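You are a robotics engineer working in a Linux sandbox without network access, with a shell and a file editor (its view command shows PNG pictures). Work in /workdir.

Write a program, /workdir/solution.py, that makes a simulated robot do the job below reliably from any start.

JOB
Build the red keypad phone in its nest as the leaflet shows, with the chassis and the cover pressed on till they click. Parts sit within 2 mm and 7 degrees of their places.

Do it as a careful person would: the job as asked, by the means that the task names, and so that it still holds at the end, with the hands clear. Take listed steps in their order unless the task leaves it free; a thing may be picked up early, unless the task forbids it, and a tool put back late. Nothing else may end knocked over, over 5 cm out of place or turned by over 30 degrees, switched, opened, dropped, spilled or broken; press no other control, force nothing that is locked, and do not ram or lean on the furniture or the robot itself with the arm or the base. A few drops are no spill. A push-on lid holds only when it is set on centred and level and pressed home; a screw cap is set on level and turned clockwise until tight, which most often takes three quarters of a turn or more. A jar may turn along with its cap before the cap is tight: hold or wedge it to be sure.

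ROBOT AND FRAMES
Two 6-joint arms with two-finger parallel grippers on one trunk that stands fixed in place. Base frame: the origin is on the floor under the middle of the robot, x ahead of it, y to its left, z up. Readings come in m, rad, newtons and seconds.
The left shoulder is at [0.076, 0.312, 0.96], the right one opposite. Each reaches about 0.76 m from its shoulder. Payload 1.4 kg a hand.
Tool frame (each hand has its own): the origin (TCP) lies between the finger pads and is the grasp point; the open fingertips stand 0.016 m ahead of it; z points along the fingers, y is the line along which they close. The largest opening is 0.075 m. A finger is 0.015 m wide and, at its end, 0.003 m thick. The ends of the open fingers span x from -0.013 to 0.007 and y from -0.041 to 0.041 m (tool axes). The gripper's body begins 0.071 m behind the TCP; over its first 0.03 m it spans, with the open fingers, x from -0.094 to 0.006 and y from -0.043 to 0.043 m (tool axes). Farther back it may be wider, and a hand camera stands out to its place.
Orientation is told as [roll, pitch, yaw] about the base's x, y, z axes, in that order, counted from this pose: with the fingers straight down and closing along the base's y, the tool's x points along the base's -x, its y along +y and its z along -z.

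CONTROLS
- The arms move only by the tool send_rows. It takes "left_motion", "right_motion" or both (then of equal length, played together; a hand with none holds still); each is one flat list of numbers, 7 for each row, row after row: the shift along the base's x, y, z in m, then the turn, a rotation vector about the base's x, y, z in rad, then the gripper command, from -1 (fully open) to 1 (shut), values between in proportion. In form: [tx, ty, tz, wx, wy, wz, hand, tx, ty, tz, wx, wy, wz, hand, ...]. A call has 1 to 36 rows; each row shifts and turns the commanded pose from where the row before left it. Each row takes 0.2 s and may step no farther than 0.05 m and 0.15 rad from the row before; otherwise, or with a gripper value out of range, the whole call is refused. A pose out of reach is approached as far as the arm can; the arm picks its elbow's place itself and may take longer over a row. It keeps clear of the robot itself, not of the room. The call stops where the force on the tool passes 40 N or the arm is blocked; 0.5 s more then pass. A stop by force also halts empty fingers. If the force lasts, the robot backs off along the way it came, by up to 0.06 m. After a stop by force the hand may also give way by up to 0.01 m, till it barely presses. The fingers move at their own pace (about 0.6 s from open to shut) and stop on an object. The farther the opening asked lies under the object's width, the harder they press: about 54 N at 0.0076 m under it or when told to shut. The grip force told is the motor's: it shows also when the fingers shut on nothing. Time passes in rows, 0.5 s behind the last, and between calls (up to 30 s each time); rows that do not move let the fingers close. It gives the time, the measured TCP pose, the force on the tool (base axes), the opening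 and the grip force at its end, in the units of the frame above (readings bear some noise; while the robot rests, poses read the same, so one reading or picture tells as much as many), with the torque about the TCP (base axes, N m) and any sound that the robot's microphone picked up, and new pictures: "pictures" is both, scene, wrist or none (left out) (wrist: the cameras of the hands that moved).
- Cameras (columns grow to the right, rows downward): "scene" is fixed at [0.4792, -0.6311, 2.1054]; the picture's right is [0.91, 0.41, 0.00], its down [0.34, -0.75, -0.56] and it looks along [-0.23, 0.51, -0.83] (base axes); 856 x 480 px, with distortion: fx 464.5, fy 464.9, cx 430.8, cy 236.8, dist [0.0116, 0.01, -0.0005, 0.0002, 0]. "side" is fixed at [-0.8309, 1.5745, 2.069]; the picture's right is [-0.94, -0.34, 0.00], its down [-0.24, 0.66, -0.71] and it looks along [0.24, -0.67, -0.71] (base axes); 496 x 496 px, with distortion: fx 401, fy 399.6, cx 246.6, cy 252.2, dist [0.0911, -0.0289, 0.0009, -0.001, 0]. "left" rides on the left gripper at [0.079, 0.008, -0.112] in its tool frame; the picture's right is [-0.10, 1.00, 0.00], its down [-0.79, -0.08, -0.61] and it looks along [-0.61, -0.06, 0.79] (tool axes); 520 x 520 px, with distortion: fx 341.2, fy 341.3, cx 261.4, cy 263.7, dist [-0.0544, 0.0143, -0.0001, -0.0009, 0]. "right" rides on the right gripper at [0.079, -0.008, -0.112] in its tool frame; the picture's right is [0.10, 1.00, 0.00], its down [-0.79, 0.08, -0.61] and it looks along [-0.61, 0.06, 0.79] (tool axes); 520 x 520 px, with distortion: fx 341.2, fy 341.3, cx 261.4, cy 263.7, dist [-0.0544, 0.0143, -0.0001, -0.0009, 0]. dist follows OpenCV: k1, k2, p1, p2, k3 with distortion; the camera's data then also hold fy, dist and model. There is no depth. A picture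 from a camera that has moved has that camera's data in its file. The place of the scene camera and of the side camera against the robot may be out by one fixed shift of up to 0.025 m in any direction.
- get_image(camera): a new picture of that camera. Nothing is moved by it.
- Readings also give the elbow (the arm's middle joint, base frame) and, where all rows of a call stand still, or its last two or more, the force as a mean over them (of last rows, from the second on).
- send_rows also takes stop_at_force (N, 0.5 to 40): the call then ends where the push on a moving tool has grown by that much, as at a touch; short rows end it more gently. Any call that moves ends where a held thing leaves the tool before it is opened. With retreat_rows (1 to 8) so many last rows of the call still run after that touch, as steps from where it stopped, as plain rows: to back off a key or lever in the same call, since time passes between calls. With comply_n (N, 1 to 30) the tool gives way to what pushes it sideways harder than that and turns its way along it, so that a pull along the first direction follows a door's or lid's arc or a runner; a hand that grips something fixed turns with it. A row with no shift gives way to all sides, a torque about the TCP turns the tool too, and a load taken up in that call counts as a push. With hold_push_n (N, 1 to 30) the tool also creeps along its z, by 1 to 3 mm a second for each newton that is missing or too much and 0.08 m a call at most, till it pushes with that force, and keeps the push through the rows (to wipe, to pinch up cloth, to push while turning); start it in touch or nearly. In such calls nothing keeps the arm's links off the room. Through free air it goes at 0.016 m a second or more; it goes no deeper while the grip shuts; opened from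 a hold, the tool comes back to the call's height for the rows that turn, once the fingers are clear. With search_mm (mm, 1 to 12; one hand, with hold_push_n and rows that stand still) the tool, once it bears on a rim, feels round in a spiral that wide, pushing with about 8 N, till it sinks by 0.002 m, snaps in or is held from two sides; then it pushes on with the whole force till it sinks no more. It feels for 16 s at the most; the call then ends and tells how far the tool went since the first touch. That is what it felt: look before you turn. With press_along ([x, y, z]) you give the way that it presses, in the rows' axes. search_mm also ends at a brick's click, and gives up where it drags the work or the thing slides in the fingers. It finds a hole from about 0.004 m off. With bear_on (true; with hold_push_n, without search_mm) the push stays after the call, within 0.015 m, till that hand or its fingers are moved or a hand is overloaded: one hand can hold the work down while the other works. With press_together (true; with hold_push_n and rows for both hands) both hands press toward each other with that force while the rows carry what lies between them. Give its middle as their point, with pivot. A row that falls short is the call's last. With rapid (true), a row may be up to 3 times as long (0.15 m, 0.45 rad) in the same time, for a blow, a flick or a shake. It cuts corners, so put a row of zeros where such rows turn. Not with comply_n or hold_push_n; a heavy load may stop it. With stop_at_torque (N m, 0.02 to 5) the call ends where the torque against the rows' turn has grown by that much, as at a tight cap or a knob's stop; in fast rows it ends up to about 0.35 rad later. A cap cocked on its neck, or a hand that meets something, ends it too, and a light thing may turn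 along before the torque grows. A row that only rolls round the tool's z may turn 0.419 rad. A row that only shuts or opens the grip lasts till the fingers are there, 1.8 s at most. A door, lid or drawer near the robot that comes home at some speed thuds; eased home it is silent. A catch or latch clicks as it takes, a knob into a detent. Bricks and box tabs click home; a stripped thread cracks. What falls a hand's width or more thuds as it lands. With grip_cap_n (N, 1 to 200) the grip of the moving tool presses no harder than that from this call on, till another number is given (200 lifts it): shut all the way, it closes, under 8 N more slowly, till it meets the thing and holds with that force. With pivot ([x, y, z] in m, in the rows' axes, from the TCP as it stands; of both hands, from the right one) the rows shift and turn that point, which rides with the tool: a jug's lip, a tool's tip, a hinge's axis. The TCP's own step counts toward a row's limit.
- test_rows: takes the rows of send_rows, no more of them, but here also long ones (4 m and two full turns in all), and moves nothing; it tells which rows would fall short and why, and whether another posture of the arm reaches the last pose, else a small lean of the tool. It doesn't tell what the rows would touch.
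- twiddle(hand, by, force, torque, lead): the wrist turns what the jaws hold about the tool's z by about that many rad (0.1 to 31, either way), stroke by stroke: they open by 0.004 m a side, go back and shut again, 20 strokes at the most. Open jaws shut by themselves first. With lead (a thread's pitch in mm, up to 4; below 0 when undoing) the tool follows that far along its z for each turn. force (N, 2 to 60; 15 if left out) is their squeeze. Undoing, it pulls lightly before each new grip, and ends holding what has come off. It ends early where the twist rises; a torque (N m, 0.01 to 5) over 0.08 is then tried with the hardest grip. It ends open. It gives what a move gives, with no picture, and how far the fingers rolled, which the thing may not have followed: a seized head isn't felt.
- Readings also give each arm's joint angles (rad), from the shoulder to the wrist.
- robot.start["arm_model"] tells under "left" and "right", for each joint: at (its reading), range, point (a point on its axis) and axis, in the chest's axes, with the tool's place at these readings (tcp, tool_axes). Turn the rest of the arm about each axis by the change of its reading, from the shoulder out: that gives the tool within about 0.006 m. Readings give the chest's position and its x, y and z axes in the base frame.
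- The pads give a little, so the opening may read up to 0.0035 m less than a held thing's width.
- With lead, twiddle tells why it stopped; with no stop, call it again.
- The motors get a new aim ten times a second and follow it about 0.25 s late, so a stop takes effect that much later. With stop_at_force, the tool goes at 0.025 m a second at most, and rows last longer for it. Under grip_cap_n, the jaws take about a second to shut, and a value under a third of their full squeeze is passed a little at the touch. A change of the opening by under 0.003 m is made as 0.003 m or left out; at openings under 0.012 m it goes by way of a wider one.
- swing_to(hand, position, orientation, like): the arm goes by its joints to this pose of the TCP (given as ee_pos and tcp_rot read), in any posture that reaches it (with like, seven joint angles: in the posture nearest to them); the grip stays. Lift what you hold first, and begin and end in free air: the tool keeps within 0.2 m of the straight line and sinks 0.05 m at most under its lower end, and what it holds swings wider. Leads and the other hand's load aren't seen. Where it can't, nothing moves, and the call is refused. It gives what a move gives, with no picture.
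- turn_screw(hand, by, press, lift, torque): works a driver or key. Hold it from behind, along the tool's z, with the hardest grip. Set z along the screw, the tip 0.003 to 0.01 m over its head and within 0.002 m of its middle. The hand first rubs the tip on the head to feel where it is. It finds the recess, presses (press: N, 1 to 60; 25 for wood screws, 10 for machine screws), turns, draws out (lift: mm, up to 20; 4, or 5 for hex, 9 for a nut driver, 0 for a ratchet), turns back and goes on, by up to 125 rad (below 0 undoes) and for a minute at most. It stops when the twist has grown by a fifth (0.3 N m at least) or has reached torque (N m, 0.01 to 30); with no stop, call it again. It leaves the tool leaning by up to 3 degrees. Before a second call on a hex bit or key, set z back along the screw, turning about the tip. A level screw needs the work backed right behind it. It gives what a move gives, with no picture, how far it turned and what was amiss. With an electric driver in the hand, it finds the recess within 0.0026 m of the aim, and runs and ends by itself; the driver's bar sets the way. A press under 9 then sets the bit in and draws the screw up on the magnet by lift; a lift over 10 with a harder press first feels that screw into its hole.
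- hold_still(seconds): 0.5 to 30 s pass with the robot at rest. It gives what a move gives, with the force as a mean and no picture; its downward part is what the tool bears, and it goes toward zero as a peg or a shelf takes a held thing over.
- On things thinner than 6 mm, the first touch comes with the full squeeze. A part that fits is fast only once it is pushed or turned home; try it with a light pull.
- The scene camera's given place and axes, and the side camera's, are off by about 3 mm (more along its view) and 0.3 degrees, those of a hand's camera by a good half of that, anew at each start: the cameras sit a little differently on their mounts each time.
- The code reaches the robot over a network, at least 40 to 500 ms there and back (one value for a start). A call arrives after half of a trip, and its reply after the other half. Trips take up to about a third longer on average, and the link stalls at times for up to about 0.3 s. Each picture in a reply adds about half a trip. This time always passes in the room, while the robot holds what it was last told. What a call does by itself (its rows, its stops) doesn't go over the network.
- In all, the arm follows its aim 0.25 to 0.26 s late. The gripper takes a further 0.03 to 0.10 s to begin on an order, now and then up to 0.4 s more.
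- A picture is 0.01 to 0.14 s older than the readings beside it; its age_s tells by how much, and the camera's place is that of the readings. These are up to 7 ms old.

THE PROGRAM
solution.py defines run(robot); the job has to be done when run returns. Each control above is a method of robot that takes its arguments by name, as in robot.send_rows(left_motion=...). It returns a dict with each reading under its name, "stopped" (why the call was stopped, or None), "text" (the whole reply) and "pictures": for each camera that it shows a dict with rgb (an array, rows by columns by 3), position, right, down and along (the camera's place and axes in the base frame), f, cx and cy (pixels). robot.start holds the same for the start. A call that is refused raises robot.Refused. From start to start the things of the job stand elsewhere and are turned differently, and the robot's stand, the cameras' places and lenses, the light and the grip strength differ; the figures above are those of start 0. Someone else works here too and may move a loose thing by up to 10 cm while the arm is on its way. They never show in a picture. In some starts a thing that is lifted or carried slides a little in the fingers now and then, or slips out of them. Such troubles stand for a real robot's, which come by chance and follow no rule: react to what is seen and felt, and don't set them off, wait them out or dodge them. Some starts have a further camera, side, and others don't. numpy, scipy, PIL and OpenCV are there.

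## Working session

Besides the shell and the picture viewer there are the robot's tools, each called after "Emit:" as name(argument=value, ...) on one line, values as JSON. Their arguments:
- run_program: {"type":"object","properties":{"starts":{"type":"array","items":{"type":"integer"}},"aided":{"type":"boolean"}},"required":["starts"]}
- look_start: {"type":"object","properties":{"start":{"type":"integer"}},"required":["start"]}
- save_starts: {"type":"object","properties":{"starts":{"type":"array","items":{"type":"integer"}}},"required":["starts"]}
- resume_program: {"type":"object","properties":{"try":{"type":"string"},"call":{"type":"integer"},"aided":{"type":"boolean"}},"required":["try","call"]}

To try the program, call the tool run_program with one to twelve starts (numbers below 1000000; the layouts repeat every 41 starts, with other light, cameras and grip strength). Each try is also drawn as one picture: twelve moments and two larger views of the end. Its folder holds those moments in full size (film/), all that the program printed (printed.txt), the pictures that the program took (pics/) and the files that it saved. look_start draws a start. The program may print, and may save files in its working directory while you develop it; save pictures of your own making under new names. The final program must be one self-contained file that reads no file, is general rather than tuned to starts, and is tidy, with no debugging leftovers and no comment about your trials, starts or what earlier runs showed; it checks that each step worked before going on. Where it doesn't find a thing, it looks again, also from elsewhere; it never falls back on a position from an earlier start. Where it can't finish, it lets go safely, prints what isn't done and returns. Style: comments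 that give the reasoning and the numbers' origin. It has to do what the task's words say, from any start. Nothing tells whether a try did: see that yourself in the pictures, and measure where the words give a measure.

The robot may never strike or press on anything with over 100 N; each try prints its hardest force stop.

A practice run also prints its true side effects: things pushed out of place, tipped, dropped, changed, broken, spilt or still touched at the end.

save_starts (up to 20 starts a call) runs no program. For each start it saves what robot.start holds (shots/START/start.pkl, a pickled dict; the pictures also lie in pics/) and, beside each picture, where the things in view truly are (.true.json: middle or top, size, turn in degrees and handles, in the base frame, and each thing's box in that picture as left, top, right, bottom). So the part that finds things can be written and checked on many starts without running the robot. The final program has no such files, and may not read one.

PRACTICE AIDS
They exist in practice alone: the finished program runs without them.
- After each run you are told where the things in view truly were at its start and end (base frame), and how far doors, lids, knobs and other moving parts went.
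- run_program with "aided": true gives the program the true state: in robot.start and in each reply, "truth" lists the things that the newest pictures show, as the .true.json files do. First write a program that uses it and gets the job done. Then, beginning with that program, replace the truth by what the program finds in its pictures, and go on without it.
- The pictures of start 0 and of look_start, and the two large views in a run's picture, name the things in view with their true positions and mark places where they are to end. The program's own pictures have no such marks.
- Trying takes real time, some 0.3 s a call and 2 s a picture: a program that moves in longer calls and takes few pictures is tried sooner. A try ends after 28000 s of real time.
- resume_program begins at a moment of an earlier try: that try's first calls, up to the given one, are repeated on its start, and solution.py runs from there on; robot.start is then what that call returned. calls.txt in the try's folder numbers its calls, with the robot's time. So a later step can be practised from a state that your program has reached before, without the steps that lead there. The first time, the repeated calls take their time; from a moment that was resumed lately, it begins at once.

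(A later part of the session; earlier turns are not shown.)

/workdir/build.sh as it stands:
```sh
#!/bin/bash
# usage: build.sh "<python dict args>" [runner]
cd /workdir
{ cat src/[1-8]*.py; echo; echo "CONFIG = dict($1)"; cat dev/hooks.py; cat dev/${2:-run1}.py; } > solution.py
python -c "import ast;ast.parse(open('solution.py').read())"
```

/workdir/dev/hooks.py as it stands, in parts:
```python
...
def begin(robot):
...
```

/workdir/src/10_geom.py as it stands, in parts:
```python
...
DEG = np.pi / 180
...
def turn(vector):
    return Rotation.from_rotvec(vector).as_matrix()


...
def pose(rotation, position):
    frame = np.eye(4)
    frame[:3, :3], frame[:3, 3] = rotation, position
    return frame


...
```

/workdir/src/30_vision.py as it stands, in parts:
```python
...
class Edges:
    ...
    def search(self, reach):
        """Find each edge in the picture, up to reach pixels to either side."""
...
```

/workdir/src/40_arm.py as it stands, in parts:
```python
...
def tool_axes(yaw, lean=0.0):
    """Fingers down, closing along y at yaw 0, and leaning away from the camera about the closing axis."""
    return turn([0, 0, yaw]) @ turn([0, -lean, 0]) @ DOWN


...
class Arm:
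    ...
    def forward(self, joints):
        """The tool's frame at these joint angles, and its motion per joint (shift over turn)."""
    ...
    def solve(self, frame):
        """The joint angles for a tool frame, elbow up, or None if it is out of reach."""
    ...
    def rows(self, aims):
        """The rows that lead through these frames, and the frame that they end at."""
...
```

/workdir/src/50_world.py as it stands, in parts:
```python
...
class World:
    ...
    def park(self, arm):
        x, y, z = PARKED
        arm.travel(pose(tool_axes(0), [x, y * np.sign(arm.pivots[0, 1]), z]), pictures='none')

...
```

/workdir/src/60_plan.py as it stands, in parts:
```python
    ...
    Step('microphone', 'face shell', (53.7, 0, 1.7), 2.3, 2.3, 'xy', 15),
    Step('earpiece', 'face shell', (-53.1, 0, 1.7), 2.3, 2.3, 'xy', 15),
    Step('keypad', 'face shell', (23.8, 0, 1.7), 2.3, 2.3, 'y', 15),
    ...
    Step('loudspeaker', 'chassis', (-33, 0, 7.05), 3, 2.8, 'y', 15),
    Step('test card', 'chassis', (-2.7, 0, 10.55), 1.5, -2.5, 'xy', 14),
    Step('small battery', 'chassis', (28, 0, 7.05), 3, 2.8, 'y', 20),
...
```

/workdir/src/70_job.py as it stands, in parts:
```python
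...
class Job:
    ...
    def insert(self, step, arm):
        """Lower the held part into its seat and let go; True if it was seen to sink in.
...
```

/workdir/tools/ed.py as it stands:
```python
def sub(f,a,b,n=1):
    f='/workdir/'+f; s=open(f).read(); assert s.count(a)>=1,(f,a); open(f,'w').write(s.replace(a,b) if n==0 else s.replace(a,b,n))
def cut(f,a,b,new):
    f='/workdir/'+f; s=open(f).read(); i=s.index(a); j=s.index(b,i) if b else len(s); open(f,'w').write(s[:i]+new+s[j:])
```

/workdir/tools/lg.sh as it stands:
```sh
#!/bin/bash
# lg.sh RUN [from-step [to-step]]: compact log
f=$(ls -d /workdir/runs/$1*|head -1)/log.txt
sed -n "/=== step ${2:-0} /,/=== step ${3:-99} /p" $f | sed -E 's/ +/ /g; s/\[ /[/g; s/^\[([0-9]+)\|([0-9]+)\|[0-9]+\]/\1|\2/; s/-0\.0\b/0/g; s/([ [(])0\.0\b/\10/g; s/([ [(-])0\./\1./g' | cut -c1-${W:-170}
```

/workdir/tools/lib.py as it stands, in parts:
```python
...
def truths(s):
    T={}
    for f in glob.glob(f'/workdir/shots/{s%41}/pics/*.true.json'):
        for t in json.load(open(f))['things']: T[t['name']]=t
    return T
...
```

```bash
cd /workdir; for r in runs/03[89]* runs/040*; do echo $r; W=150 tools/lg.sh $(basename $r) 12 13 | grep -E "grip|hover|rest|held" | sed -E 's/slid.*T\[/T[/; s/lift.*T\[/T[/; s/slant.*T\[/T[/' | awk '!/rest/ || c++<1'; done 2>/dev/null | grep -B1 -E "^[0-9]" | grep -v '^--' | cut -c1-120
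```

```text
runs/038_start48
538|184 grip right 90 20 direct
543|188 held [-.2 1.6 3.1 2.1 .7 .1] T[587 -310 10 y-99 t3]
549|191 held [-.1 .5 -1.1 1.1 .4 -.2] T[587 -310 10 y-99 t2]
553|193 hover [-.4 -2.1 2.4 2.7 -1.1 -1.1] [2.9 .8 .4] T[432 14 24 y-89 t3]
568|194 hover [.3 1.3 1.7 -.5 .7 2.1] [-1.4 -.5 -.2] T[435 13 23 y-88 t4]
571|195 hover [1.6 -.2 1.7 -1.5 .1 -1.4] [-.3 -1.6 -.2] T[434 12 23 y-89 t4]
584|196 hover [.5 1.1 1.9 1.1 .1 1.9] [-.8 -.6 -.1] T[435 13 24 y-88 t2]
588|197 hover [-.7 -.8 2.5 .4 -.8 -1.0] [.9 1.0 .6] T[433 14 24 y-89 t3]
592|198 hover [-.3 -1.4 1.8 2.7 -.2 -1.0] [2.2 .5 -.4] T[433 14 24 y-88 t3]
598|199 hover [-1.0 -.1 2.0 -2.9 .1 .8] [-.8 .9 .2] T[434 15 23 y-87 t6]
616|200 hover [.8 -.4 1.8 -.5 .1 1.1] [.3 -.8 -.1] T[434 13 24 y-88 t4]
629|201 hover [1.2 .3 2.0 .3 0 -.9] [-.2 -1.1 .1] T[434 12 24 y-89 t3]
631|202 hover [.7 .9 2.7 .6 .4 .4] [-.8 -.9 .7] T[435 13 25 y-89 t3]
635|203 hover [.6 .8 1.9 0 .2 .6] [-.8 -.6 -.1] T[435 13 24 y-89 t3]
638|204 hover [-.3 .2 2.6 -.1 -.7 -1.7] [-.3 .6 .7] T[434 14 24 y-90 t4]
642|206 rest [.9 .5 -.4 -.2 -.2 .3] T[434 12 22 y-89 t0]
runs/038_start54
548|181 grip right 180 0 direct
559|185 held [-1.1 .1 -2.3 -.2 .9 .3] T[549 -290 10 y-87 t0]
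565|188 held [-.1 4.6 -1.7 -23.2 .3 -.2] T[554 -289 3 y-87 t29]
runs/040_start102
679|168 grip right 180 0 direct
700|172 held [-.7 -.2 1.0 -4.5 .9 .1] T[484 -374 10 y-90 t5]
704|174 hover [-1.4 .3 8.2 .5 -.6 -.3] [-1.5 -.2 .5] T[385 -85 29 y-91 t3]
713|175 hover [-1.9 -.6 7.0 0 1.7 -.1] [-1.5 .7 -.9] T[384 -84 28 y-90 t2]
727|176 hover [1.5 1.1 7.2 0 -.2 0] [1.5 -1.0 -.6] T[385 -88 28 y-91 t4]
737|177 hover [.8 -.1 8.5 .2 .2 0] [.9 .1 .7] T[384 -87 29 y-91 t4]
743|178 hover [-1.0 -.1 8.7 .4 1.8 .6] [-.5 .1 .9] T[384 -85 29 y-90 t4]
746|179 hover [.4 .3 7.3 -.5 -2.1 -.3] [0 -.4 -.4] T[384 -86 28 y-91 t5]
750|181 rest [-.5 0 .4 .4 7.0 -.6] T[384 -86 22 y-91 t6]
runs/040_start107
673|165 grip right 180 5 direct
686|169 held [-1.1 -.4 1.5 3.9 .8 .3] T[534 -324 10 y-90 t4]
690|171 hover [-.9 -.6 7.9 -.8 .6 -.3] [-.7 .5 .1] T[433 -34 27 y-90 t2]
693|172 hover [-.1 -.9 6.7 -.4 .4 0] [0 .7 -1.1] T[433 -35 26 y-90 t2]
709|173 hover [-.8 -.6 7.5 .5 2.1 .2] [-.4 .7 -.2] T[433 -35 27 y-90 t2]
716|174 hover [.3 .7 6.6 -.6 -1.5 -.4] [0 -.9 -1.1] T[434 -36 26 y-90 t4]
726|175 hover [-1.1 -.3 8.2 -.1 -.8 0] [-1.3 .3 .5] T[433 -34 28 y-90 t2]
737|176 hover [-.4 -.3 7.3 .6 .7 .6] [-.3 .4 -.4] T[433 -35 27 y-90 t1]
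741|178 rest [-1.7 -.4 1.0 -2.8 4.2 2.0] T[434 -35 22 y-89 t6]
runs/040_start112
766|190 grip right 180 15 direct
778|194 held [1.2 -.3 1.1 2.5 1.6 -.1] T[558 -204 10 y-89 t2]
782|196 hover [-.1 0 6.1 .7 4.3 .4] [1.0 .1 -1.1] T[435 63 28 y-90 t2]
786|198 rest [1.7 -.1 .3 .3 2.2 .3] T[434 62 22 y-90 t0]
runs/040_start117
753|180 grip right 180 0 direct
758|181 grip right 180 5 direct
769|185 held [-.1 -.3 1.5 -1.1 .9 .1] T[438 -268 10 y-99 t3]
773|187 hover [-2.4 -1.1 7.2 0 -1.2 .2] [-2.7 1.1 .2] T[383 15 28 y-89 t4]
795|188 hover [.1 -.3 5.8 .3 1.4 .3] [.4 .3 -1.0] T[383 13 27 y-89 t3]
799|190 rest [1.2 -.2 .1 -1.8 1.0 .8] T[383 12 22 y-90 t0]
runs/040_start121
849|191 grip right 90 25 direct
860|195 held [-.8 1.6 -.3 -6.8 -.1 0] T[625 -270 11 y-97 t40]
871|198 held [1.4 -.1 .2 1.4 .5 .1] T[625 -271 10 y-97 t4]
875|200 hover [.3 -.1 5.1 2.1 -.3 -.2] [.7 -.2 -1.0] T[485 63 27 y-90 t2]
879|202 rest [.6 -.9 .1 .6 0 -.8] T[484 63 22 y-91 t0]
runs/040_start83
626|166 grip right 90 25 direct
643|170 held [.3 .2 -.6 -6.7 0 0] T[571 -169 11 y-79 t25]
647|172 hover [-.9 -1.5 5.1 -.7 .4 -1.9] [1.2 1.0 -.1] T[435 114 28 y-91 t26]
660|173 hover [.4 2.2 5.5 -6.3 -.2 1.7] [-3.9 -.5 .7] T[436 113 28 y-89 t26]
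666|174 hover [.9 0 3.6 5.0 .1 0] [1.3 -1.0 -2.1] T[435 112 26 y-88 t26]
677|175 hover [-1.0 -2.3 6.2 2.5 .5 -.5] [2.9 1.0 .8] T[434 114 29 y-90 t26]
684|176 hover [1.8 4.0 5.4 -4.2 -.6 .3] [-5.1 -1.7 .5] T[439 112 28 y-91 t26]
691|177 hover [-1.1 -1.9 3.7 -1.3 0 .3] [1.6 1.1 -1.5] T[432 115 26 y-89 t27]
693|178 hover [1.2 .6 6.6 -.6 -.2 .2] [-.7 -1.1 1.3] T[434 112 29 y-89 t27]
709|179 hover [.3 .7 5.4 .4 .2 -.3] [-.6 -.3 0] T[434 113 28 y-89 t28]
711|180 hover [.2 .5 5.4 .8 .2 -.4] [-.3 -.3 -.1] T[434 113 27 y-89 t28]
715|182 rest [.7 -.6 -.1 .8 -.3 -.7] T[433 113 22 y-90 t0]
runs/040_start84
452|128 grip right 180 0 direct
468|132 held [-.4 -.3 .5 .7 .6 .3] T[473 -257 10 y-97 t0]
472|134 hover [.7 -1.5 4.9 .2 -.3 .1] [.7 1.5 -1.7] T[383 12 26 y-91 t4]
482|135 hover [-1.0 -.6 6.3 -.1 -1.2 -.2] [-1.3 .6 -.1] T[384 14 28 y-90 t4]
490|136 hover [-.3 -.3 7.1 -.2 -.6 .1] [-.4 .2 .7] T[384 13 29 y-90 t3]
494|138 rest [.9 -.2 .4 -1.1 .2 -.6] T[384 12 22 y-91 t0]
runs/040_start89
942|215 grip right 90 15 direct
955|219 held [0 -.5 -2.4 -7.3 .1 -.1] T[589 -309 15 y-98 t5]
968|222 held [0 -.3 .6 1.9 .2 -.2] T[590 -308 10 y-98 t8]
971|224 hover [.4 -.2 6.9 .8 .5 -1.3] [.4 -.4 .7] T[434 12 28 y-89 t8]
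999|225 hover [.7 .7 5.8 -.3 -.4 .9] [-.7 -.7 -.4] T[435 12 27 y-88 t8]
1003|225 reply: stopped in row 1 (right hand): the held thing left the tool; the commanded pose is now the measured one
1007|227 grip left 0 5 direct
1017|231 held [-1.2 -.2 1.0 -.1 -.6 .4] T[434 12 22 y-89 t0]
1026|234 held [.1 2.8 -1.4 .3 -.1 .4] T[434 12 22 y-90 t0]
1039|237 held [-.4 -.6 -.6 -.4 0 -.2] T[434 12 22 y-89 t0]
1048|240 held [-.3 -.6 1.0 -1.1 .2 -.8] T[433 13 22 y-89 t0]
1057|243 held [0 -1.3 -1.4 -1.0 .2 0] T[434 13 22 y-89 t0]
1082|246 held [-1.2 -.6 1.4 .6 .3 -.7] T[433 12 23 y-89 t3]
1085|247 grip left 0 0 direct
1096|251 held [-.2 -.5 .7 -.2 -.2 -.6] T[433 13 22 y-89 t0]
1109|254 held [-.6 -.6 1.6 -.5 .3 -.3] T[433 12 23 y-89 t1]
1118|257 held [-.7 0 1.9 -.7 .2 .3] T[434 12 23 y-89 t0]
1127|260 held [-.8 -.5 -.7 -1.6 .1 -.4] T[434 12 22 y-89 t0]
1139|263 held [-.4 -.2 .2 -.5 .2 .3] T[434 12 22 y-89 t0]
1149|266 held [.1 -.1 0 -1.7 0 -.2] T[434 12 22 y-89 t0]
1152|267 grip left 0 10 direct
1162|271 held [.1 0 .8 -.4 .1 -.2] T[434 12 22 y-89 t0]
1171|274 held [.3 -.1 -.2 -1.1 .1 -.4] T[434 12 22 y-89 t0]
1180|277 held [.6 -.8 -2.2 -.8 .2 -.2] T[434 12 22 y-89 t0]
1194|280 held [-.1 -.2 -.4 -1.3 -.1 .2] T[434 12 22 y-89 t0]
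1204|283 held [.4 -.3 -.6 -1.3 -.2 -.2] T[434 12 22 y-89 t0]
1217|286 held [.1 -.2 .3 -.8 0 .3] T[434 12 22 y-89 t0]
1221|287 grip right 180 5 direct
1232|291 held [0 -.4 -.3 3.0 0 .1] T[433 12 22 y-90 t0]
1243|294 held [0 3.3 -1.7 -1.9 .1 -.4] T[435 13 22 y-89 t0]
1266|297 held [-.7 -.6 .7 -.2 .3 0] T[434 13 22 y-90 t0]
1286|300 held [-.3 -.4 -.2 -.4 .1 -.3] T[434 13 22 y-90 t0]
1299|303 held [-.4 -.4 -.2 -3.2 -.1 -.6] T[434 13 22 y-90 t0]
1310|306 held [.9 -.4 -.8 0 -.1 -.7] T[434 13 22 y-90 t0]
1313|307 grip right 180 10 direct
1331|311 held [-.6 -.5 1.5 -1.5 -.1 .3] T[434 12 22 y-91 t0]
1340|314 held [0 -.2 -.1 0 -.2 .6] T[434 12 22 y-90 t0]
1351|317 held [-.6 -.1 .3 -.4 0 0] T[434 12 22 y-90 t0]
1360|320 held [-.4 -.2 0 .4 0 0] T[434 12 22 y-90 t0]
1370|323 held [-.1 -.5 .6 .9 -.1 .2] T[433 12 22 y-90 t0]
1379|326 held [-.3 -.4 .7 0 0 -.3] T[433 12 22 y-90 t0]
1383|327 grip left 0 15 direct
1400|331 held [.6 -.3 0 -2.1 -.1 -.3] T[434 12 22 y-90 t0]
1409|334 held [.3 -.2 .2 -1.2 -.1 0] T[434 12 22 y-90 t0]
1418|337 held [-.3 -.3 .4 -1.0 -.1 .5] T[434 13 22 y-89 t0]
1435|340 held [1.0 -.2 .4 -1.4 .1 -.1] T[434 12 22 y-89 t0]
1446|343 held [-.2 -.1 -.2 -1.3 0 1.8] T[434 12 22 y-90 t0]
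1457|346 held [-.5 -.2 -.2 -.8 0 -.2] T[434 12 22 y-89 t0]
1460|347 grip left 0 -5 direct
1471|351 held [-.8 0 .8 -1.6 -.1 -.2] T[434 13 23 y-89 t0]
1484|354 held [-.5 -.1 .2 .1 -.1 -.1] T[434 12 22 y-89 t0]
1493|357 held [.1 3.0 -1.8 -.7 .1 .2] T[435 12 22 y-89 t0]
1508|360 held [.2 .3 -.6 7.2 .3 -.7] T[435 13 22 y-90 t0]
1532|364 held [.4 -.4 .2 .1 -.1 0] T[434 13 22 y-89 t0]
1541|367 held [-.9 -.4 .9 -4.0 .1 -.3] T[434 13 22 y-89 t0]
1545|368 grip right 180 15 direct
1563|372 held [-.1 -.4 -.8 -2.6 -.1 0] T[434 12 22 y-89 t0]
1575|375 held [.6 -.4 .6 1.4 -.2 .7] T[433 12 22 y-89 t0]
1591|378 held [1.1 -.1 .6 -2.1 -.1 .1] T[434 12 22 y-90 t0]
runs/040_start90
746|187 grip right 180 0 direct
756|191 held [-.6 -.4 1.5 -3.8 1.2 -.1] T[469 -407 11 y-94 t4]
760|193 hover [-.5 -.8 8.5 0 -.8 -.3] [-.7 .8 .4] T[383 -86 31 y-90 t4]
767|194 hover [-1.0 -.9 6.7 .1 -.2 .5] [-1.1 1.0 -1.4] T[383 -86 29 y-89 t3]
778|195 hover [-.4 0 9.6 .2 .3 .1] [-.3 -.1 1.5] T[384 -87 32 y-90 t3]
782|197 rest [1.4 -.5 0 .9 .4 -.4] T[384 -88 22 y-90 t0]
```

```bash
cd /workdir; PYTHONPATH=tools python - <<'E'
from ed import *
f='src/60_plan.py'
sub(f,"(-2.7, 0, 10.55)","(-2, 0, 10.55)")
sub(f,"(-53.1, 0, 1.7)","(-52.9, 0, 1.7)")
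E
./build.sh "until=7, lows=True"
```

```text
(no output)
```

Emit:
run_program(starts=[126,127,128], aided=true)

```text
start 126: the program ran to its end; ended at 512 s after 244 calls; force stops 0; side effects: none; picture: runs/041_start126/film.png
truly, at the start (base frame, m): face shell middle [0.239, 0.249, 0.755], turned -84.0 degrees; earpiece middle [0.463, 0.316, 0.752], turned -84.0 degrees; display middle [0.398, 0.309, 0.752], turned -84.0 degrees; keypad middle [0.407, 0.225, 0.752], turned -84.0 degrees; main board middle [0.325, 0.258, 0.751], turned -84.0 degrees; camera middle [0.473, -0.168, 0.753], turned -104.0 degrees; torch lamp middle [0.463, -0.211, 0.753], turned -104.0 degrees; loudspeaker middle [0.378, -0.272, 0.753], turned -104.0 degrees; vibration motor middle [0.452, -0.253, 0.753], turned -104.0 degrees; small battery middle [0.405, -0.161, 0.753], turned -104.0 degrees; aerial middle [0.39, -0.222, 0.753], turned -104.0 degrees; test card middle [0.442, -0.296, 0.75], turned -104.0 degrees; chassis middle [0.211, -0.25, 0.749], turned -105.0 degrees; battery cover middle [0.238, 0.021, 0.744], turned 158.0 degrees; blue parts mat middle [0.341, -0.203, 0.745], turned -104.0 degrees; blue parts mat middle [0.347, 0.261, 0.745], turned -84.0 degrees
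truly, at the end (base frame, m): face shell middle [0.384, 0.06, 0.753], turned -90.0 degrees; earpiece middle [0.385, 0.113, 0.752], turned -91.0 degrees; keypad middle [0.384, 0.036, 0.752], turned -90.0 degrees; main board middle [0.385, 0.06, 0.756], turned -90.0 degrees; camera middle [0.473, -0.168, 0.753], turned -104.0 degrees; loudspeaker middle [0.378, -0.272, 0.753], turned -104.0 degrees; vibration motor middle [0.452, -0.253, 0.753], turned -104.0 degrees; small battery middle [0.405, -0.161, 0.753], turned -104.0 degrees; aerial middle [0.39, -0.222, 0.753], turned -104.0 degrees; test card middle [0.442, -0.296, 0.75], turned -104.0 degrees; chassis middle [0.211, -0.25, 0.749], turned -105.0 degrees; battery cover middle [0.238, 0.021, 0.744], turned 158.0 degrees; thumb nut middle [0.269, 0.494, 0.747], turned -90.0 degrees; stop sleeve middle [0.339, 0.504, 0.752], turned -90.0 degrees; blue parts mat middle [0.347, 0.261, 0.745], turned -84.0 degrees; thumb nut middle [0.269, 0.552, 0.747], turned -90.0 degrees
    self.grip, stage = plan(self.world, step, self.seat_of(step), failed)
                       ~~~~^^^^^^^^^^^^^^^^^^^^^^^^^^^^^^^^^^^^^^^^^^^^^^
  File "solution.py", line 1380, in plan
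    raise Trouble(f'no hand reaches the {step.part}')
<run_path>.Trouble: no hand reaches the chassis

start 127: the program ran to its end; ended at 528 s after 287 calls; force stops 0; side effects: none; picture: runs/041_start127/film.png
truly, at the start (base frame, m): face shell middle [0.263, 0.246, 0.755], turned -92.0 degrees; earpiece middle [0.494, 0.28, 0.752], turned -92.0 degrees; display middle [0.428, 0.283, 0.752], turned -92.0 degrees; keypad middle [0.425, 0.199, 0.752], turned -92.0 degrees; main board middle [0.349, 0.243, 0.751], turned -92.0 degrees; camera middle [0.441, -0.149, 0.753], turned -88.0 degrees; torch lamp middle [0.443, -0.193, 0.753], turned -88.0 degrees; loudspeaker middle [0.378, -0.276, 0.753], turned -88.0 degrees; vibration motor middle [0.445, -0.237, 0.753], turned -88.0 degrees; small battery middle [0.373, -0.162, 0.753], turned -88.0 degrees; aerial middle [0.376, -0.224, 0.753], turned -88.0 degrees; test card middle [0.446, -0.281, 0.75], turned -88.0 degrees; chassis middle [0.239, 0.016, 0.746], turned 28.0 degrees; battery cover middle [0.516, 0.047, 0.744], turned -91.0 degrees; blue parts mat middle [0.324, -0.22, 0.745], turned -88.0 degrees; blue parts mat middle [0.371, 0.242, 0.745], turned -92.0 degrees
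truly, at the end (base frame, m): face shell middle [0.384, 0.01, 0.753], turned -90.0 degrees; display middle [0.384, 0.034, 0.752], turned -90.0 degrees; keypad middle [0.384, -0.014, 0.752], turned -90.0 degrees; main board middle [0.385, 0.009, 0.756], turned -90.0 degrees; camera middle [0.441, -0.149, 0.753], turned -88.0 degrees; torch lamp middle [0.443, -0.193, 0.753], turned -88.0 degrees; loudspeaker middle [0.378, -0.276, 0.753], turned -88.0 degrees; small battery middle [0.373, -0.162, 0.753], turned -88.0 degrees; aerial middle [0.376, -0.224, 0.753], turned -88.0 degrees; test card middle [0.446, -0.281, 0.75], turned -88.0 degrees; chassis middle [0.384, 0.01, 0.758], turned -90.0 degrees; battery cover middle [0.516, 0.047, 0.744], turned -91.0 degrees; thumb nut middle [0.269, 0.444, 0.747], turned -90.0 degrees; stop sleeve middle [0.339, 0.454, 0.752], turned -90.0 degrees; thumb nut middle [0.269, 0.502, 0.747], turned -90.0 degrees; stop sleeve middle [0.339, 0.506, 0.752], turned -90.0 degrees
done 287 74

start 128: the program ran to its end; ended at 518 s after 307 calls; force stops 0; side effects: none; picture: runs/041_start128/film.png
truly, at the start (base frame, m): face shell middle [0.245, 0.265, 0.755], turned -110.0 degrees; earpiece middle [0.475, 0.224, 0.752], turned -110.0 degrees; display middle [0.413, 0.247, 0.752], turned -110.0 degrees; keypad middle [0.384, 0.168, 0.752], turned -110.0 degrees; microphone middle [0.446, 0.145, 0.752], turned -110.0 degrees; main board middle [0.325, 0.235, 0.751], turned -110.0 degrees; camera middle [0.484, -0.142, 0.753], turned -90.0 degrees; torch lamp middle [0.484, -0.186, 0.753], turned -90.0 degrees; loudspeaker middle [0.416, -0.266, 0.753], turned -90.0 degrees; vibration motor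 middle [0.484, -0.23, 0.753], turned -90.0 degrees; small battery middle [0.416, -0.152, 0.753], turned -90.0 degrees; aerial middle [0.416, -0.214, 0.753], turned -90.0 degrees; test card middle [0.484, -0.274, 0.75], turned -90.0 degrees; chassis middle [0.254, -0.054, 0.746], turned 22.0 degrees; battery cover middle [0.457, -0.353, 0.744], turned 160.0 degrees; blue parts mat middle [0.364, -0.208, 0.745], turned -90.0 degrees
truly, at the end (base frame, m): face shell middle [0.384, 0.01, 0.753], turned -90.0 degrees; display middle [0.384, 0.034, 0.752], turned -90.0 degrees; keypad middle [0.384, -0.014, 0.752], turned -90.0 degrees; main board middle [0.384, 0.011, 0.756], turned -90.0 degrees; camera middle [0.484, -0.142, 0.753], turned -90.0 degrees; loudspeaker middle [0.416, -0.266, 0.753], turned -90.0 degrees; small battery middle [0.416, -0.152, 0.753], turned -90.0 degrees; aerial middle [0.416, -0.214, 0.753], turned -90.0 degrees; test card middle [0.484, -0.274, 0.75], turned -90.0 degrees; chassis middle [0.384, 0.01, 0.758], turned -90.0 degrees; battery cover middle [0.457, -0.353, 0.744], turned 160.0 degrees; thumb nut middle [0.269, 0.444, 0.747], turned -90.0 degrees; stop sleeve middle [0.339, 0.454, 0.752], turned -90.0 degrees; thumb nut middle [0.269, 0.502, 0.747], turned -90.0 degrees; stop sleeve middle [0.339, 0.506, 0.752], turned -90.0 degrees; thumb nut middle [0.269, 0.56, 0.747], turned -90.0 degrees
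done 307 81
```

```bash
cd /workdir; W=110 tools/lg.sh 041_start126 0 3 | sed -E 's/slid \[[^]]*\]//' | grep -v -E "pick|held"; for r in 126 127 128; do echo; echo $r; W=170 tools/lg.sh 041_start$r | grep -E "step|down|rest|ramp|TROUB|pressed|reply" | sed -E 's/slid \[[^]]*\]//; s/=== step//' ; done
```

```text
8|6 === step 0 face shell
10|6 grip left 0 0 direct
21|11 over [-5.5 3.0 17.8 .3 .2 -.4]  (.98 429) T[387 65 25 y-90 t0]
29|12 hover [1.6 -.9 5.9 0 0 -.1]  (.98 430) T[383 58 14 y-90 t0]
33|13 hover [.5 .5 6.2 0 0 .1]  (.98 431) T[385 59 14 y-90 t0]
34|13 low [-.8 .7 6.3] [-.3 1.1 -1.8]
35|13 low [-.2 .2 5.1] [-.1 .8 -2.0]
36|13 low [-.4 .2 4.2] [-.2 1.1 -2.5]
37|13 low [-1.0 -.2 3.5] [.1 1.8 -3.2]
38|13 low [-.6 1.0 2.6] [-1.0 1.8 -3.7]
39|13 low [-.3 -.2 .9] [-.2 1.7 -3.4]
40|13 low [.2 .4 .2] [-.7 1.3 -4.1]
41|14 down [-.4 .2 .1 -.2 -.1 0]  (.91 399) T[384 60 8 y-90 t0]
46|16 rest [-.3 .4 .1 .2 .3 .1] lift .10 [10.4 8.3 9.4 9.3 9.0] .98 T[384 60 8 y-90 t0]
46|16 === step 1 microphone
47|16 grip left 0 0 direct
61|21 over [-2.4 1.6 20.7 .4 .9 -.3]  (.65 35) T[386 9 31 y-90 t1]
63|22 hover [-.7 .6 4.4 .2 -.1 .2]  (.78 47) T[385 8 14 y-90 t0]
64|22 low [.6 .3 2.8] [-1.0 0 -3.2]
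65|22 low [.5 0 1.5] [-.7 -.1 -3.3]
66|22 low [-.1 .3 .2] [-1.0 .3 -3.4]
67|23 down [.1 0 -.1 -.1 -.1 .5]  (.86 46) T[385 7 10 y-90 t0]
72|25 rest [0 .2 .1 .1 2.3 .1] lift .24 [8.9 5.5 7.5 5.5 6.9] .83 T[385 6 9 y-90 t0]
72|25 === step 2 earpiece
73|25 grip left 0 0 direct
88|30 over [1.7 1.6 23.9 .4 .2 .2]  (.92 59) T[386 112 34 y-90 t1]
96|31 hover [.1 -.3 4.1 -.2 -.4 0]  (.81 32) T[384 114 14 y-91 t1]
97|31 low [-.3 -.2 3.9] [-.2 -.2 .1]
98|31 low [-.4 -.4 3.8] [.1 0 -1.2]
99|31 low [0 .1 3.6] [-.2 -.2 -2.4]
100|31 low [-.4 .5 2.1] [-.6 .2 -2.3]
101|31 low [-.5 .8 1.9] [-1.1 .5 -3.5]
102|31 low [0 .9 .4] [-1.6 .2 -3.4]
103|32 down [-.2 .8 .5 .3 -.5 .3]  (1 51) T[385 114 11 y-90 t0]
108|34 rest [-.1 -.3 .1 0 2.3 .3] lift .26 [9.8 5.5 7.7 7.7 7.7] .76 T[384 113 9 y-90 t0]
108|34 === step 3 keypad

126
8|6  0 face shell
41|14 down [-.4 .2 .1 -.2 -.1 0]  (.91 399) T[384 60 8 y-90 t0]
46|16 rest [-.3 .4 .1 .2 .3 .1] lift .10 [10.4 8.3 9.4 9.3 9.0] .98 T[384 60 8 y-90 t0]
46|16  1 microphone
67|23 down [.1 0 -.1 -.1 -.1 .5]  (.86 46) T[385 7 10 y-90 t0]
72|25 rest [0 .2 .1 .1 2.3 .1] lift .24 [8.9 5.5 7.5 5.5 6.9] .83 T[385 6 9 y-90 t0]
72|25  2 earpiece
103|32 down [-.2 .8 .5 .3 -.5 .3]  (1 51) T[385 114 11 y-90 t0]
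108|34 rest [-.1 -.3 .1 0 2.3 .3] lift .26 [9.8 5.5 7.7 7.7 7.7] .76 T[384 113 9 y-90 t0]
108|34  3 keypad
150|43 down [.7 .6 .4 .2 -.1 0]  (.99 155) T[384 36 11 y-90 t0]
155|45 rest [-.2 .4 -.5 -.6 .4 -.2] lift -.35 [10.0 7.9 8.0 7.6 8.0] .92 T[384 36 9 y-90 t0]
155|45  4 display
176|52 down [0 0 .3 -.1 .1 -.1]  (.97 107) T[384 84 10 y-90 t1]
181|54 rest [-.2 -.4 -.1 .8 .2 .6] lift .10 [9.9 7.7 8.9 8.0 6.7] .94 T[384 84 9 y-90 t0]
181|54  5 main board
225|63 down [.4 .1 0 .1 -.1 .3]  (.98 223) T[385 60 15 y-90 t0]
230|65 rest [.8 .4 -.1 .1 0 -.3] lift -.08 [9.1 7.2 7.2 7.3 7.1] .72 T[385 60 14 y-90 t0]
230|65  6 chassis
232|65 reply: right hand would fall short: row 3 (row 3: the arm would meet the robot's body; short by .031 m and .157 rad; another posture of the arm reaches the last po
233|65 reply: right hand would fall short: row 3 (row 3: the arm would meet the robot's body; short by .034 m and .175 rad; another posture of the arm reaches the last po
234|65 reply: right hand would fall short: row 3 (row 3: the arm would meet the robot's body; short by .031 m and .157 rad; another posture of the arm reaches the last po
235|65 reply: right hand would fall short: row 3 (row 3: the arm would meet the robot's body; short by .034 m and .175 rad; another posture of the arm reaches the last po
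236|65 reply: right hand would fall short: row 3 (row 3: the arm would meet the robot's body; short by .036 m and .209 rad; another posture of the arm reaches the last po
237|65 reply: right hand would fall short: row 3 (row 3: the arm would meet the robot's body; short by .038 m and .227 rad; another posture of the arm reaches the last po
238|65 reply: left hand would fall short: row 3 (row 3: the arm would meet the robot's body; short by .04 m and .087 rad; another posture of the arm reaches the last pose
239|65 reply: left hand would fall short: row 3 (row 3: the arm would meet the robot's body; short by .037 m and .07 rad; another posture of the arm reaches the last pose
240|65 reply: right hand would fall short: row 3 (row 3: the arm would meet the robot's body; short by .04 m and .244 rad; another posture of the arm reaches the last pos
241|65 reply: left hand would fall short: row 3 (row 3: the arm would meet the robot's body; short by .034 m and .07 rad; another posture of the arm reaches the last pose
242|65 reply: right hand would fall short: row 3 (row 3: the arm would meet the robot's body; short by .043 m and .262 rad; another posture of the arm reaches the last po
243|65 reply: left hand would fall short: row 3 (row 3: the arm would meet the robot's body; short by .03 m and .07 rad; another posture of the arm reaches the last pose)
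244|65 reply: right hand would fall short: row 3 (row 3: the arm would meet the robot's body; short by .045 m and .279 rad; another posture of the arm reaches the last po

127
8|6  0 face shell
32|13 down [.4 -.1 .1 -.2 -.3 -.1]  (.91 412) T[384 10 8 y-90 t0]
37|15 rest [.3 0 .1 -.1 .2 -.2] lift .06 [9.7 8.0 9.1 9.4 8.7] .99 T[384 10 8 y-90 t0]
37|15  1 microphone
85|25 down [.4 -.2 1.2 .4 -.4 .2]  (.73 21) T[383 -45 12 y-90 t0]
90|27 rest [.1 .1 .2 1.7 -.5 -.2] lift .41 [7.2 5.3 4.8 5.3 5.5] .83 T[384 -45 9 y-90 t0]
90|27  2 earpiece
115|34 down [.4 .6 1.5 .1 -.1 -.1]  (.74 28) T[385 62 11 y-91 t1]
120|36 rest [.1 0 0 .1 .9 .4] lift .02 [10.0 6.5 6.9 7.4 7.5] .71 T[384 62 9 y-90 t0]
120|36  3 keypad
161|44 down [.8 .9 1.1 .4 -.3 .1]  (1 154) T[385 -14 11 y-90 t0]
166|46 rest [-.1 .1 -.3 .2 .2 .3] lift -.27 [10.5 8.8 8.4 8.4 9.2] .74 T[384 -14 9 y-90 t0]
166|46  4 display
196|53 down [-.6 -.3 .5 -.1 -.4 .1]  (.97 109) T[384 34 10 y-90 t1]
201|55 rest [-.6 0 .1 .5 .4 .3] lift .17 [10.2 7.0 9.0 8.2 7.7] .94 T[384 34 9 y-90 t0]
201|55  5 main board
239|62 down [.3 .5 .9 -.1 -.2 .2]  (.97 229) T[385 10 15 y-90 t0]
244|64 rest [.4 .6 .2 -.3 .3 -.3] lift .30 [9.2 8.0 7.7 8.1 7.9] .73 T[385 9 14 y-90 t0]
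244|64  6 chassis
271|71 down [-.1 .7 .2 -.1 -.3 0]  (.73 277) T[385 10 13 y-90 t1]
276|73 rest [-.4 .7 .5 -.3 -.3 .3] lift .48 [7.7 6.3 6.2 6.1 6.2] .95 T[385 10 13 y-90 t0]
284|74 reply: heard: snap
286|74 pressed {'snap'} T[385 10 13 y-90 t0]
286|74  7 vibration motor

128
8|6  0 face shell
10|6 reply: left hand would fall short: row 3 (row 3: the arm would meet the robot's body; short by .01 m and .087 rad; another posture of the arm reaches the last pose)
11|6 reply: left hand would fall short: row 3 (row 3: the arm would meet the robot's body; short by .008 m and .07 rad; another posture of the arm reaches the last pose)
12|6 reply: left hand would fall short: row 3 (row 3: the arm would meet the robot's body; short by .011 m and .105 rad; another posture of the arm reaches the last pose)
13|6 reply: left hand would fall short: row 3 (row 3: the arm would meet the robot's body; short by .006 m and .052 rad; another posture of the arm reaches the last pose)
14|6 reply: left hand would fall short: row 3 (row 3: the arm would meet the robot's body; short by .004 m and .035 rad; another posture of the arm reaches the last pose)
15|6 reply: left hand would fall short: row 3 (row 3: the arm would meet the robot's body; short by .012 m and .122 rad; another posture of the arm reaches the last pose)
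16|6 reply: left hand would fall short: row 3 (row 3: the arm would meet the robot's body; short by .01 m and .087 rad; another posture of the arm reaches the last pose)
17|6 reply: left hand would fall short: row 3 (row 3: the arm would meet the robot's body; short by .008 m and .07 rad; another posture of the arm reaches the last pose)
18|6 reply: left hand would fall short: row 3 (row 3: the arm would meet the robot's body; short by .011 m and .105 rad; another posture of the arm reaches the last pose)
19|6 reply: left hand would fall short: row 3 (row 3: the arm would meet the robot's body; short by .006 m and .052 rad; another posture of the arm reaches the last pose)
20|6 reply: left hand would fall short: row 3 (row 3: the arm would meet the robot's body; short by .004 m and .035 rad; another posture of the arm reaches the last pose)
21|6 reply: left hand would fall short: row 3 (row 3: the arm would meet the robot's body; short by .012 m and .122 rad; another posture of the arm reaches the last pose)
23|7 TROUBLE the face shell is not where it was T[245 265 10 y-110 t0]
26|9 reply: left hand would fall short: row 3 (row 3: the arm would meet the robot's body; short by .009 m and .105 rad; another posture of the arm reaches the last pose)
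27|9 reply: left hand would fall short: row 3 (row 3: the arm would meet the robot's body; short by .007 m and .087 rad; another posture of the arm reaches the last pose)
28|9 reply: left hand would fall short: row 3 (row 3: the arm would meet the robot's body; short by .011 m and .14 rad; another posture of the arm reaches the last pose)
29|9 reply: left hand would fall short: row 3 (row 3: the arm would meet the robot's body; short by .004 m and .052 rad; another posture of the arm reaches the last pose)
69|17 down [1.1 -.4 -.2 -.3 0 0]  (.79 284) T[384 10 8 y-90 t0]
74|19 rest [.4 -.4 .1 0 .2 .1] lift .08 [10.1 8.6 8.6 8.7 8.8] .99 T[384 10 8 y-90 t0]
74|19  1 microphone
107|26 down [.4 0 -.1 .1 0 .2]  (.86 23) T[383 -45 10 y-90 t1]
112|28 rest [-.2 -.4 .3 -1.2 -.1 -.8] lift .44 [7.6 7.2 5.8 5.6 5.7] .84 T[383 -45 9 y-90 t0]
112|28  2 earpiece
151|35 down [.3 .1 .7 -.1 0 0]  (.82 34) T[384 63 11 y-89 t0]
156|37 rest [-.1 .4 .1 .1 1.6 -.3] lift .20 [10.9 7.0 8.1 7.3 8.0] .76 T[385 63 9 y-91 t0]
156|37  3 keypad
178|44 down [-.5 -.7 .9 0 .2 .1]  (1 157) T[383 -13 11 y-90 t0]
183|46 rest [.1 0 -.3 -.1 .5 -.1] lift -.19 [11.4 9.9 9.6 9.5 9.8] .90 T[384 -14 9 y-90 t0]
183|46  4 display
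216|53 down [.1 .7 .3 .3 -.2 0]  (.98 109) T[384 33 10 y-90 t1]
221|55 rest [-.4 .5 -.1 .5 .3 -.1] lift -.05 [9.8 7.7 8.9 7.7 7.8] .95 T[384 33 9 y-90 t0]
221|55  5 main board
256|62 down [0 -.6 .4 .1 .1 .2]  (.99 220) T[383 10 15 y-90 t0]
261|64 rest [-.3 -.5 0 .2 -.1 -.2] lift -.04 [10.3 8.8 8.7 8.0 9.0] .73 T[383 10 14 y-90 t0]
261|64  6 chassis
263|65 TROUBLE the chassis is not where it was T[250 45 0 y19 t0]
268|71 reply: left hand would fall short: row 3, 4 (row 3: the arm would meet the robot's body; short by .004 m and .035 rad; another posture of the arm reaches the last 
288|78 down [-.5 -.1 0 -.1 -.1 -.4]  (.76 265) T[384 10 13 y-90 t0]
293|80 rest [-.5 -.1 .1 -.4 .1 -.2] lift .12 [7.9 6.1 6.2 6.2 6.4] .96 T[384 10 13 y-90 t0]
304|81 reply: heard: snap
306|81 pressed {'snap'} T[384 10 13 y-90 t0]
306|81  7 vibration motor
```

View /workdir/runs/041_start126/film.png

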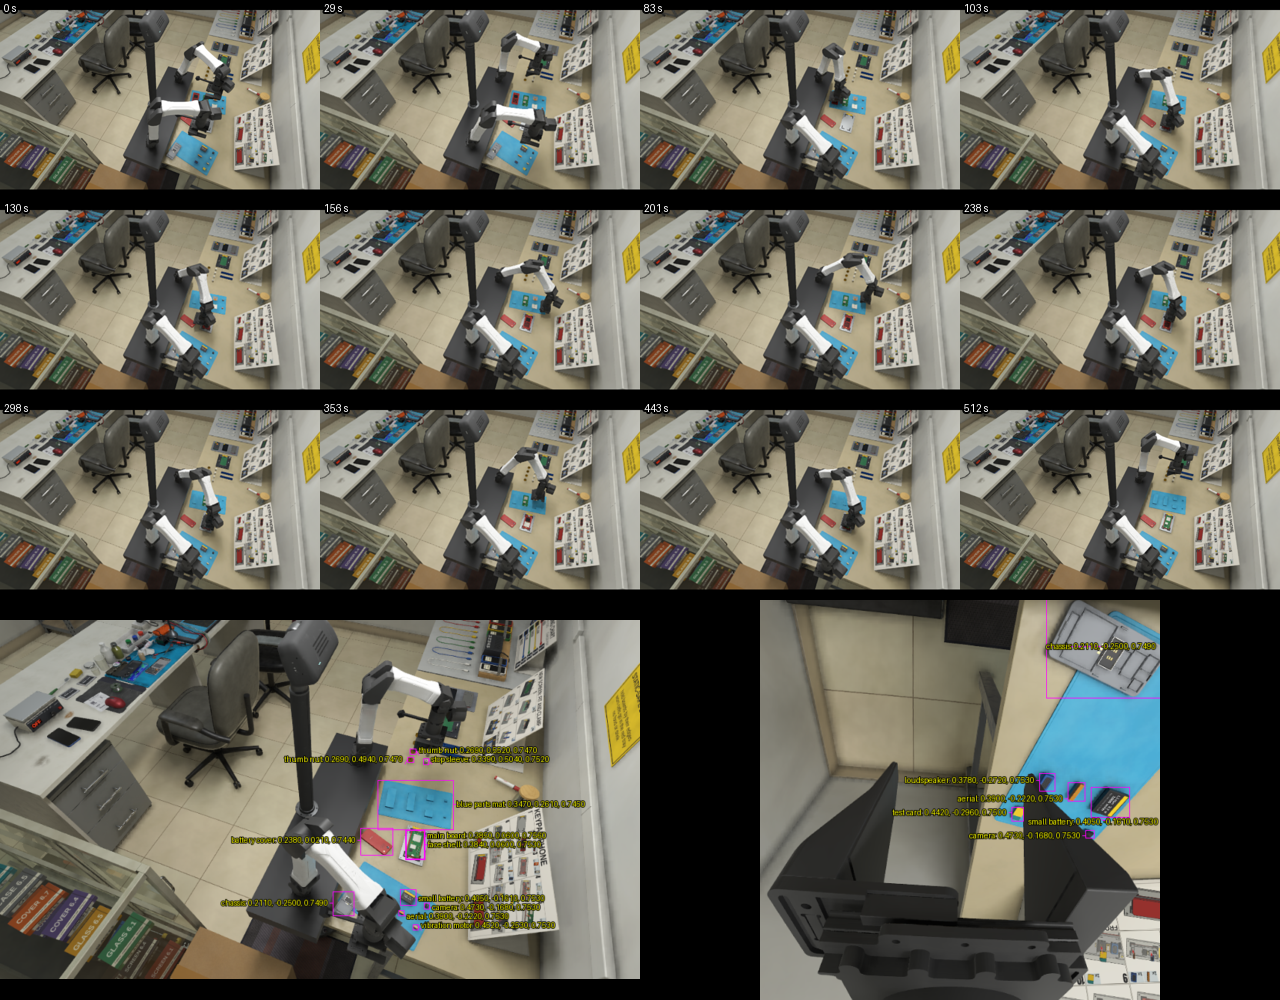

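```bash
cd /workdir; cat tools/d3.py; grep "fall short" runs/041_start126/log.txt | cut -c1-400 | head -3; python - <<'E'
import sys; sys.path.insert(0,'tools')
from lib import *
for s in range(41):
    T=truths(s)
    print(s,*[f"{k[:7]} {T[k]['centre'][0]*1000:.0f} {T[k]['centre'][1]*1000:.0f} y{T[k]['yaw']:.0f} z{T[k]['foot_top_z'][0]*1000-740:.0f};" if k in T else k+' ?' for k in ('face shell','chassis','battery cover')])
E
```

```text
import lib; from lib import *
RAW=pickle.load(open('/workdir/tools/nests.pkl','rb')); RAW.update({6:(384,-91),9:(434,-41),19:(384,-91),23:(434,-91),24:(384,-41),30:(384,-91)})
NEST={s:(384+50*round((x-384)/50),9+50*round((y-9)/50)) for s,(x,y) in RAW.items()}
Arm.clears_body=lambda self,*a: True
World.make_way=lambda self,arm: None
def layout(s):
    nx,ny=NEST[s]
    T=truths(s); W=World(Fake(pickle.load(open(f'/workdir/shots/{s}/start.pkl','rb'))))
    for m,ref in(('left mat','main board'),('right mat','small battery')):
        W[m].place=flat_pose(*T[ref]['centre'][:2],BENCH_Z,T[ref]['yaw']*DEG)@flat_pose(*(-np.array(KITS[m][ref])*MM),0)
    for n in('chassis','battery cover'): W[n].place=flat_pose(*T[n]['centre'][:2],BENCH_Z,T[n]['yaw']*DEG)
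    W['nest'].place=flat_pose(nx*MM,ny*MM,BENCH_Z,-np.pi/2); W.known=list(W.things.values()); return W
def word(g): return f"{g.arm.side[0]}{'x' if g.yaw%180 else 'y'}{g.lean}"
if __name__=='__main__':
  for s in map(int,sys.argv[1:]) if sys.argv[1:] else NEST:
    try: W=layout(s)
    except KeyError as e: print(s,'no',e); continue
    out=[]; t0=time.time()
    for st in STEPS:
        p=W[st.part]; goal=W[st.host].frame@flat_pose(*np.array(st.seat)*MM); w=st.part.split()[-1][:3]+':'; odd=False
        try:
            for k in range(3):
                g,stage=plan(W,st,goal,[]); w+=word(g); odd|=abs(g.lean)>10
                if stage is None: break
                p.put(stage,SURE); w+=f'>({stage[0,3]:.2f},{stage[1,3]:.2f})'; odd=True
        except Trouble: w+='NONE'; odd=True
        if odd: out.append(w)
        p.put(flat_pose(*np.array(st.seat)*MM),SURE,W[st.host])
    print(f'{s:2d} {NEST[s]} {time.time()-t0:.0f}s',' '.join(out),flush=True)
[232|65|503]    reply: right hand would fall short: row 3 (row 3: the arm would meet the robot's body; short by 0.031 m and 0.157 rad; another posture of the arm reaches the last pose)
[233|65|503]    reply: right hand would fall short: row 3 (row 3: the arm would meet the robot's body; short by 0.034 m and 0.175 rad; another posture of the arm reaches the last pose)
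[234|65|503]    reply: right hand would fall short: row 3 (row 3: the arm would meet the robot's body; short by 0.031 m and 0.157 rad; another posture of the arm reaches the last pose)
0 face sh 364 348 y-106 z10; chassis 339 -117 y-85 z0; battery 462 -248 y77 z3;
1 face sh 309 392 y-99 z10; chassis 294 164 y-125 z0; battery 389 -81 y82 z3;
2 face sh 280 214 y-95 z10; chassis 245 -129 y-83 z3; battery 599 -301 y19 z0;
3 face sh 239 249 y-84 z10; chassis 211 -250 y-105 z3; battery 238 21 y158 z0;
4 face sh 263 246 y-92 z10; chassis 239 16 y28 z0; battery 516 47 y-91 z0;
5 face sh 245 265 y-110 z10; chassis 254 -54 y22 z0; battery 457 -353 y160 z0;
6 face sh 248 152 y-84 z10; chassis 282 -398 y-156 z0; battery 218 -65 y-81 z0;
7 face sh 280 222 y-78 z10; chassis 296 -10 y-63 z0; battery 403 -215 y-115 z3;
8 face sh 280 78 y-77 z10; chassis 234 -143 y-34 z0; battery 236 -385 y104 z3;
9 face sh 316 141 y-90 z10; chassis 288 -307 y66 z3; battery 294 -110 y43 z0;
10 face sh 350 287 y-102 z10; chassis 350 35 y41 z0; battery 375 -253 y-41 z3;
11 face sh 246 292 y-98 z10; chassis 243 -308 y-89 z3; battery 231 53 y92 z0;
12 face sh 268 174 y-89 z10; chassis 226 -278 y-42 z3; battery 238 -93 y92 z0;
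13 face sh 302 170 y-98 z10; chassis 405 -385 y-173 z0; battery 299 -98 y54 z0;
14 face sh 248 197 y-78 z10; chassis 282 -262 y-102 z3; battery 371 -210 y-83 z3;
15 face sh 258 300 y-105 z10; chassis 259 -75 y-63 z0; battery 354 -196 y-91 z3;
16 face sh 318 322 y-100 z10; chassis 289 -131 y110 z0; battery 306 -263 y-147 z3;
17 face sh 324 214 y-78 z10; chassis 261 -228 y-95 z3; battery 297 -107 y-167 z0;
18 face sh 272 215 y-73 z10; chassis 260 -280 y158 z3; battery 253 -37 y54 z0;
19 face sh 316 217 y-93 z10; chassis 448 -396 y-9 z0; battery 294 -36 y162 z0;
20 face sh 237 139 y-96 z10; chassis 277 -93 y-95 z0; battery 234 -363 y-46 z3;
21 face sh 322 265 y-80 z10; chassis 286 65 y47 z0; battery 539 -313 y176 z0;
22 face sh 236 202 y-95 z10; chassis 189 -112 y90 z0; battery 265 -274 y17 z3;
23 face sh 325 175 y-114 z10; chassis 315 -162 y169 z0; battery 289 -394 y5 z3;
24 face sh 285 330 y-95 z10; chassis 221 -183 y-109 z0; battery 321 -43 y-41 z0;
25 face sh 317 188 y-88 z10; chassis 538 -399 y-163 z0; battery 290 -76 y-65 z0;
26 face sh 332 305 y-84 z10; chassis 477 -305 y-177 z0; battery 317 -108 y4 z3;
27 face sh 244 325 y-89 z10; chassis 250 77 y-160 z0; battery 311 -196 y-82 z3;
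28 face sh 305 215 y-96 z10; chassis 340 -162 y92 z3; battery 434 -297 y-125 z0;
29 face sh 274 198 y-85 z10; chassis 259 -61 y-144 z0; battery 308 -307 y93 z3;
30 face sh 287 346 y-103 z10; chassis 303 -4 y-123 z0; battery 463 -291 y170 z0;
31 face sh 321 376 y-113 z10; chassis 321 93 y178 z0; battery 295 -202 y11 z3;
32 face sh 243 220 y-102 z10; chassis 239 -120 y166 z0; battery 204 -317 y99 z0;
33 face sh 381 254 y-98 z10; chassis 322 -283 y-117 z0; battery 693 -300 y-103 z0;
34 face sh 261 240 y-96 z10; chassis 371 -333 y151 z0; battery 186 -63 y-84 z0;
35 face sh 233 170 y-76 z10; chassis 242 -62 y62 z0; battery 326 -298 y-5 z0;
36 face sh 361 293 y-92 z10; chassis 501 -283 y17 z0; battery 360 34 y-158 z0;
37 face sh 334 160 y-89 z10; chassis 396 -298 y-38 z3; battery 588 -160 y116 z0;
38 face sh 310 152 y-79 z10; chassis 351 -258 y-40 z3; battery 295 -69 y-16 z0;
39 face sh 343 270 y-85 z10; chassis 335 75 y-41 z0; battery 385 -170 y145 z3;
40 face sh 315 200 y-97 z10; chassis 290 -113 y80 z0; battery 384 -378 y162 z0;
```

```bash
cd /workdir; cat > dev/exp13.py <<'E'
def run(robot):
    import re
    job, index = begin(robot)
    W = job.world
    for a in W.arms.values(): W.park(a)
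    arm = W.arms['right']; out = []
    def test(fr):
        far = pose(fr[:3,:3], [0.32, fr[1,3], fr[2,3]])
        aims, joints = [], arm.joints
        end = arm.solve(far)
        if end is None or arm.solve(fr) is None: return None
        aims += [arm.forward(joints + (end - joints) * s)[0] for s in (1/3, 2/3, 1)] + [fr]
        t = robot.test_rows(**arm.rows(aims)[0])['text']
        m = re.search(r'row (\d): ([^;]*); short by (\S+) m and (\S+) rad', t)
        return (m.groups() if m else 'ok')
    for y in (-0.40, -0.31, -0.25, -0.18, -0.1, 0.0, 0.08):
        for yaw in (0, 45, 90, 135, 180, -135, -90, -45):
            for lean, roll in ((0, 0), (20, 0), (-20, 0), (0, 15), (0, -15)):
                axes = turn([0, 0, yaw * DEG]) @ turn([roll * DEG, 0, 0]) @ tool_axes(0, lean * DEG)
                for x in (0.15, 0.19, 0.23):
                    r = test(pose(axes, [x, y, 0.758]))
                    if r is not None: break
                out.append((y, yaw, lean, roll, x, r))
    pickle.dump(out, open('map.pkl', 'wb'))
    print(len(out))
E
./build.sh "" exp13
```

```text
(no output)
```

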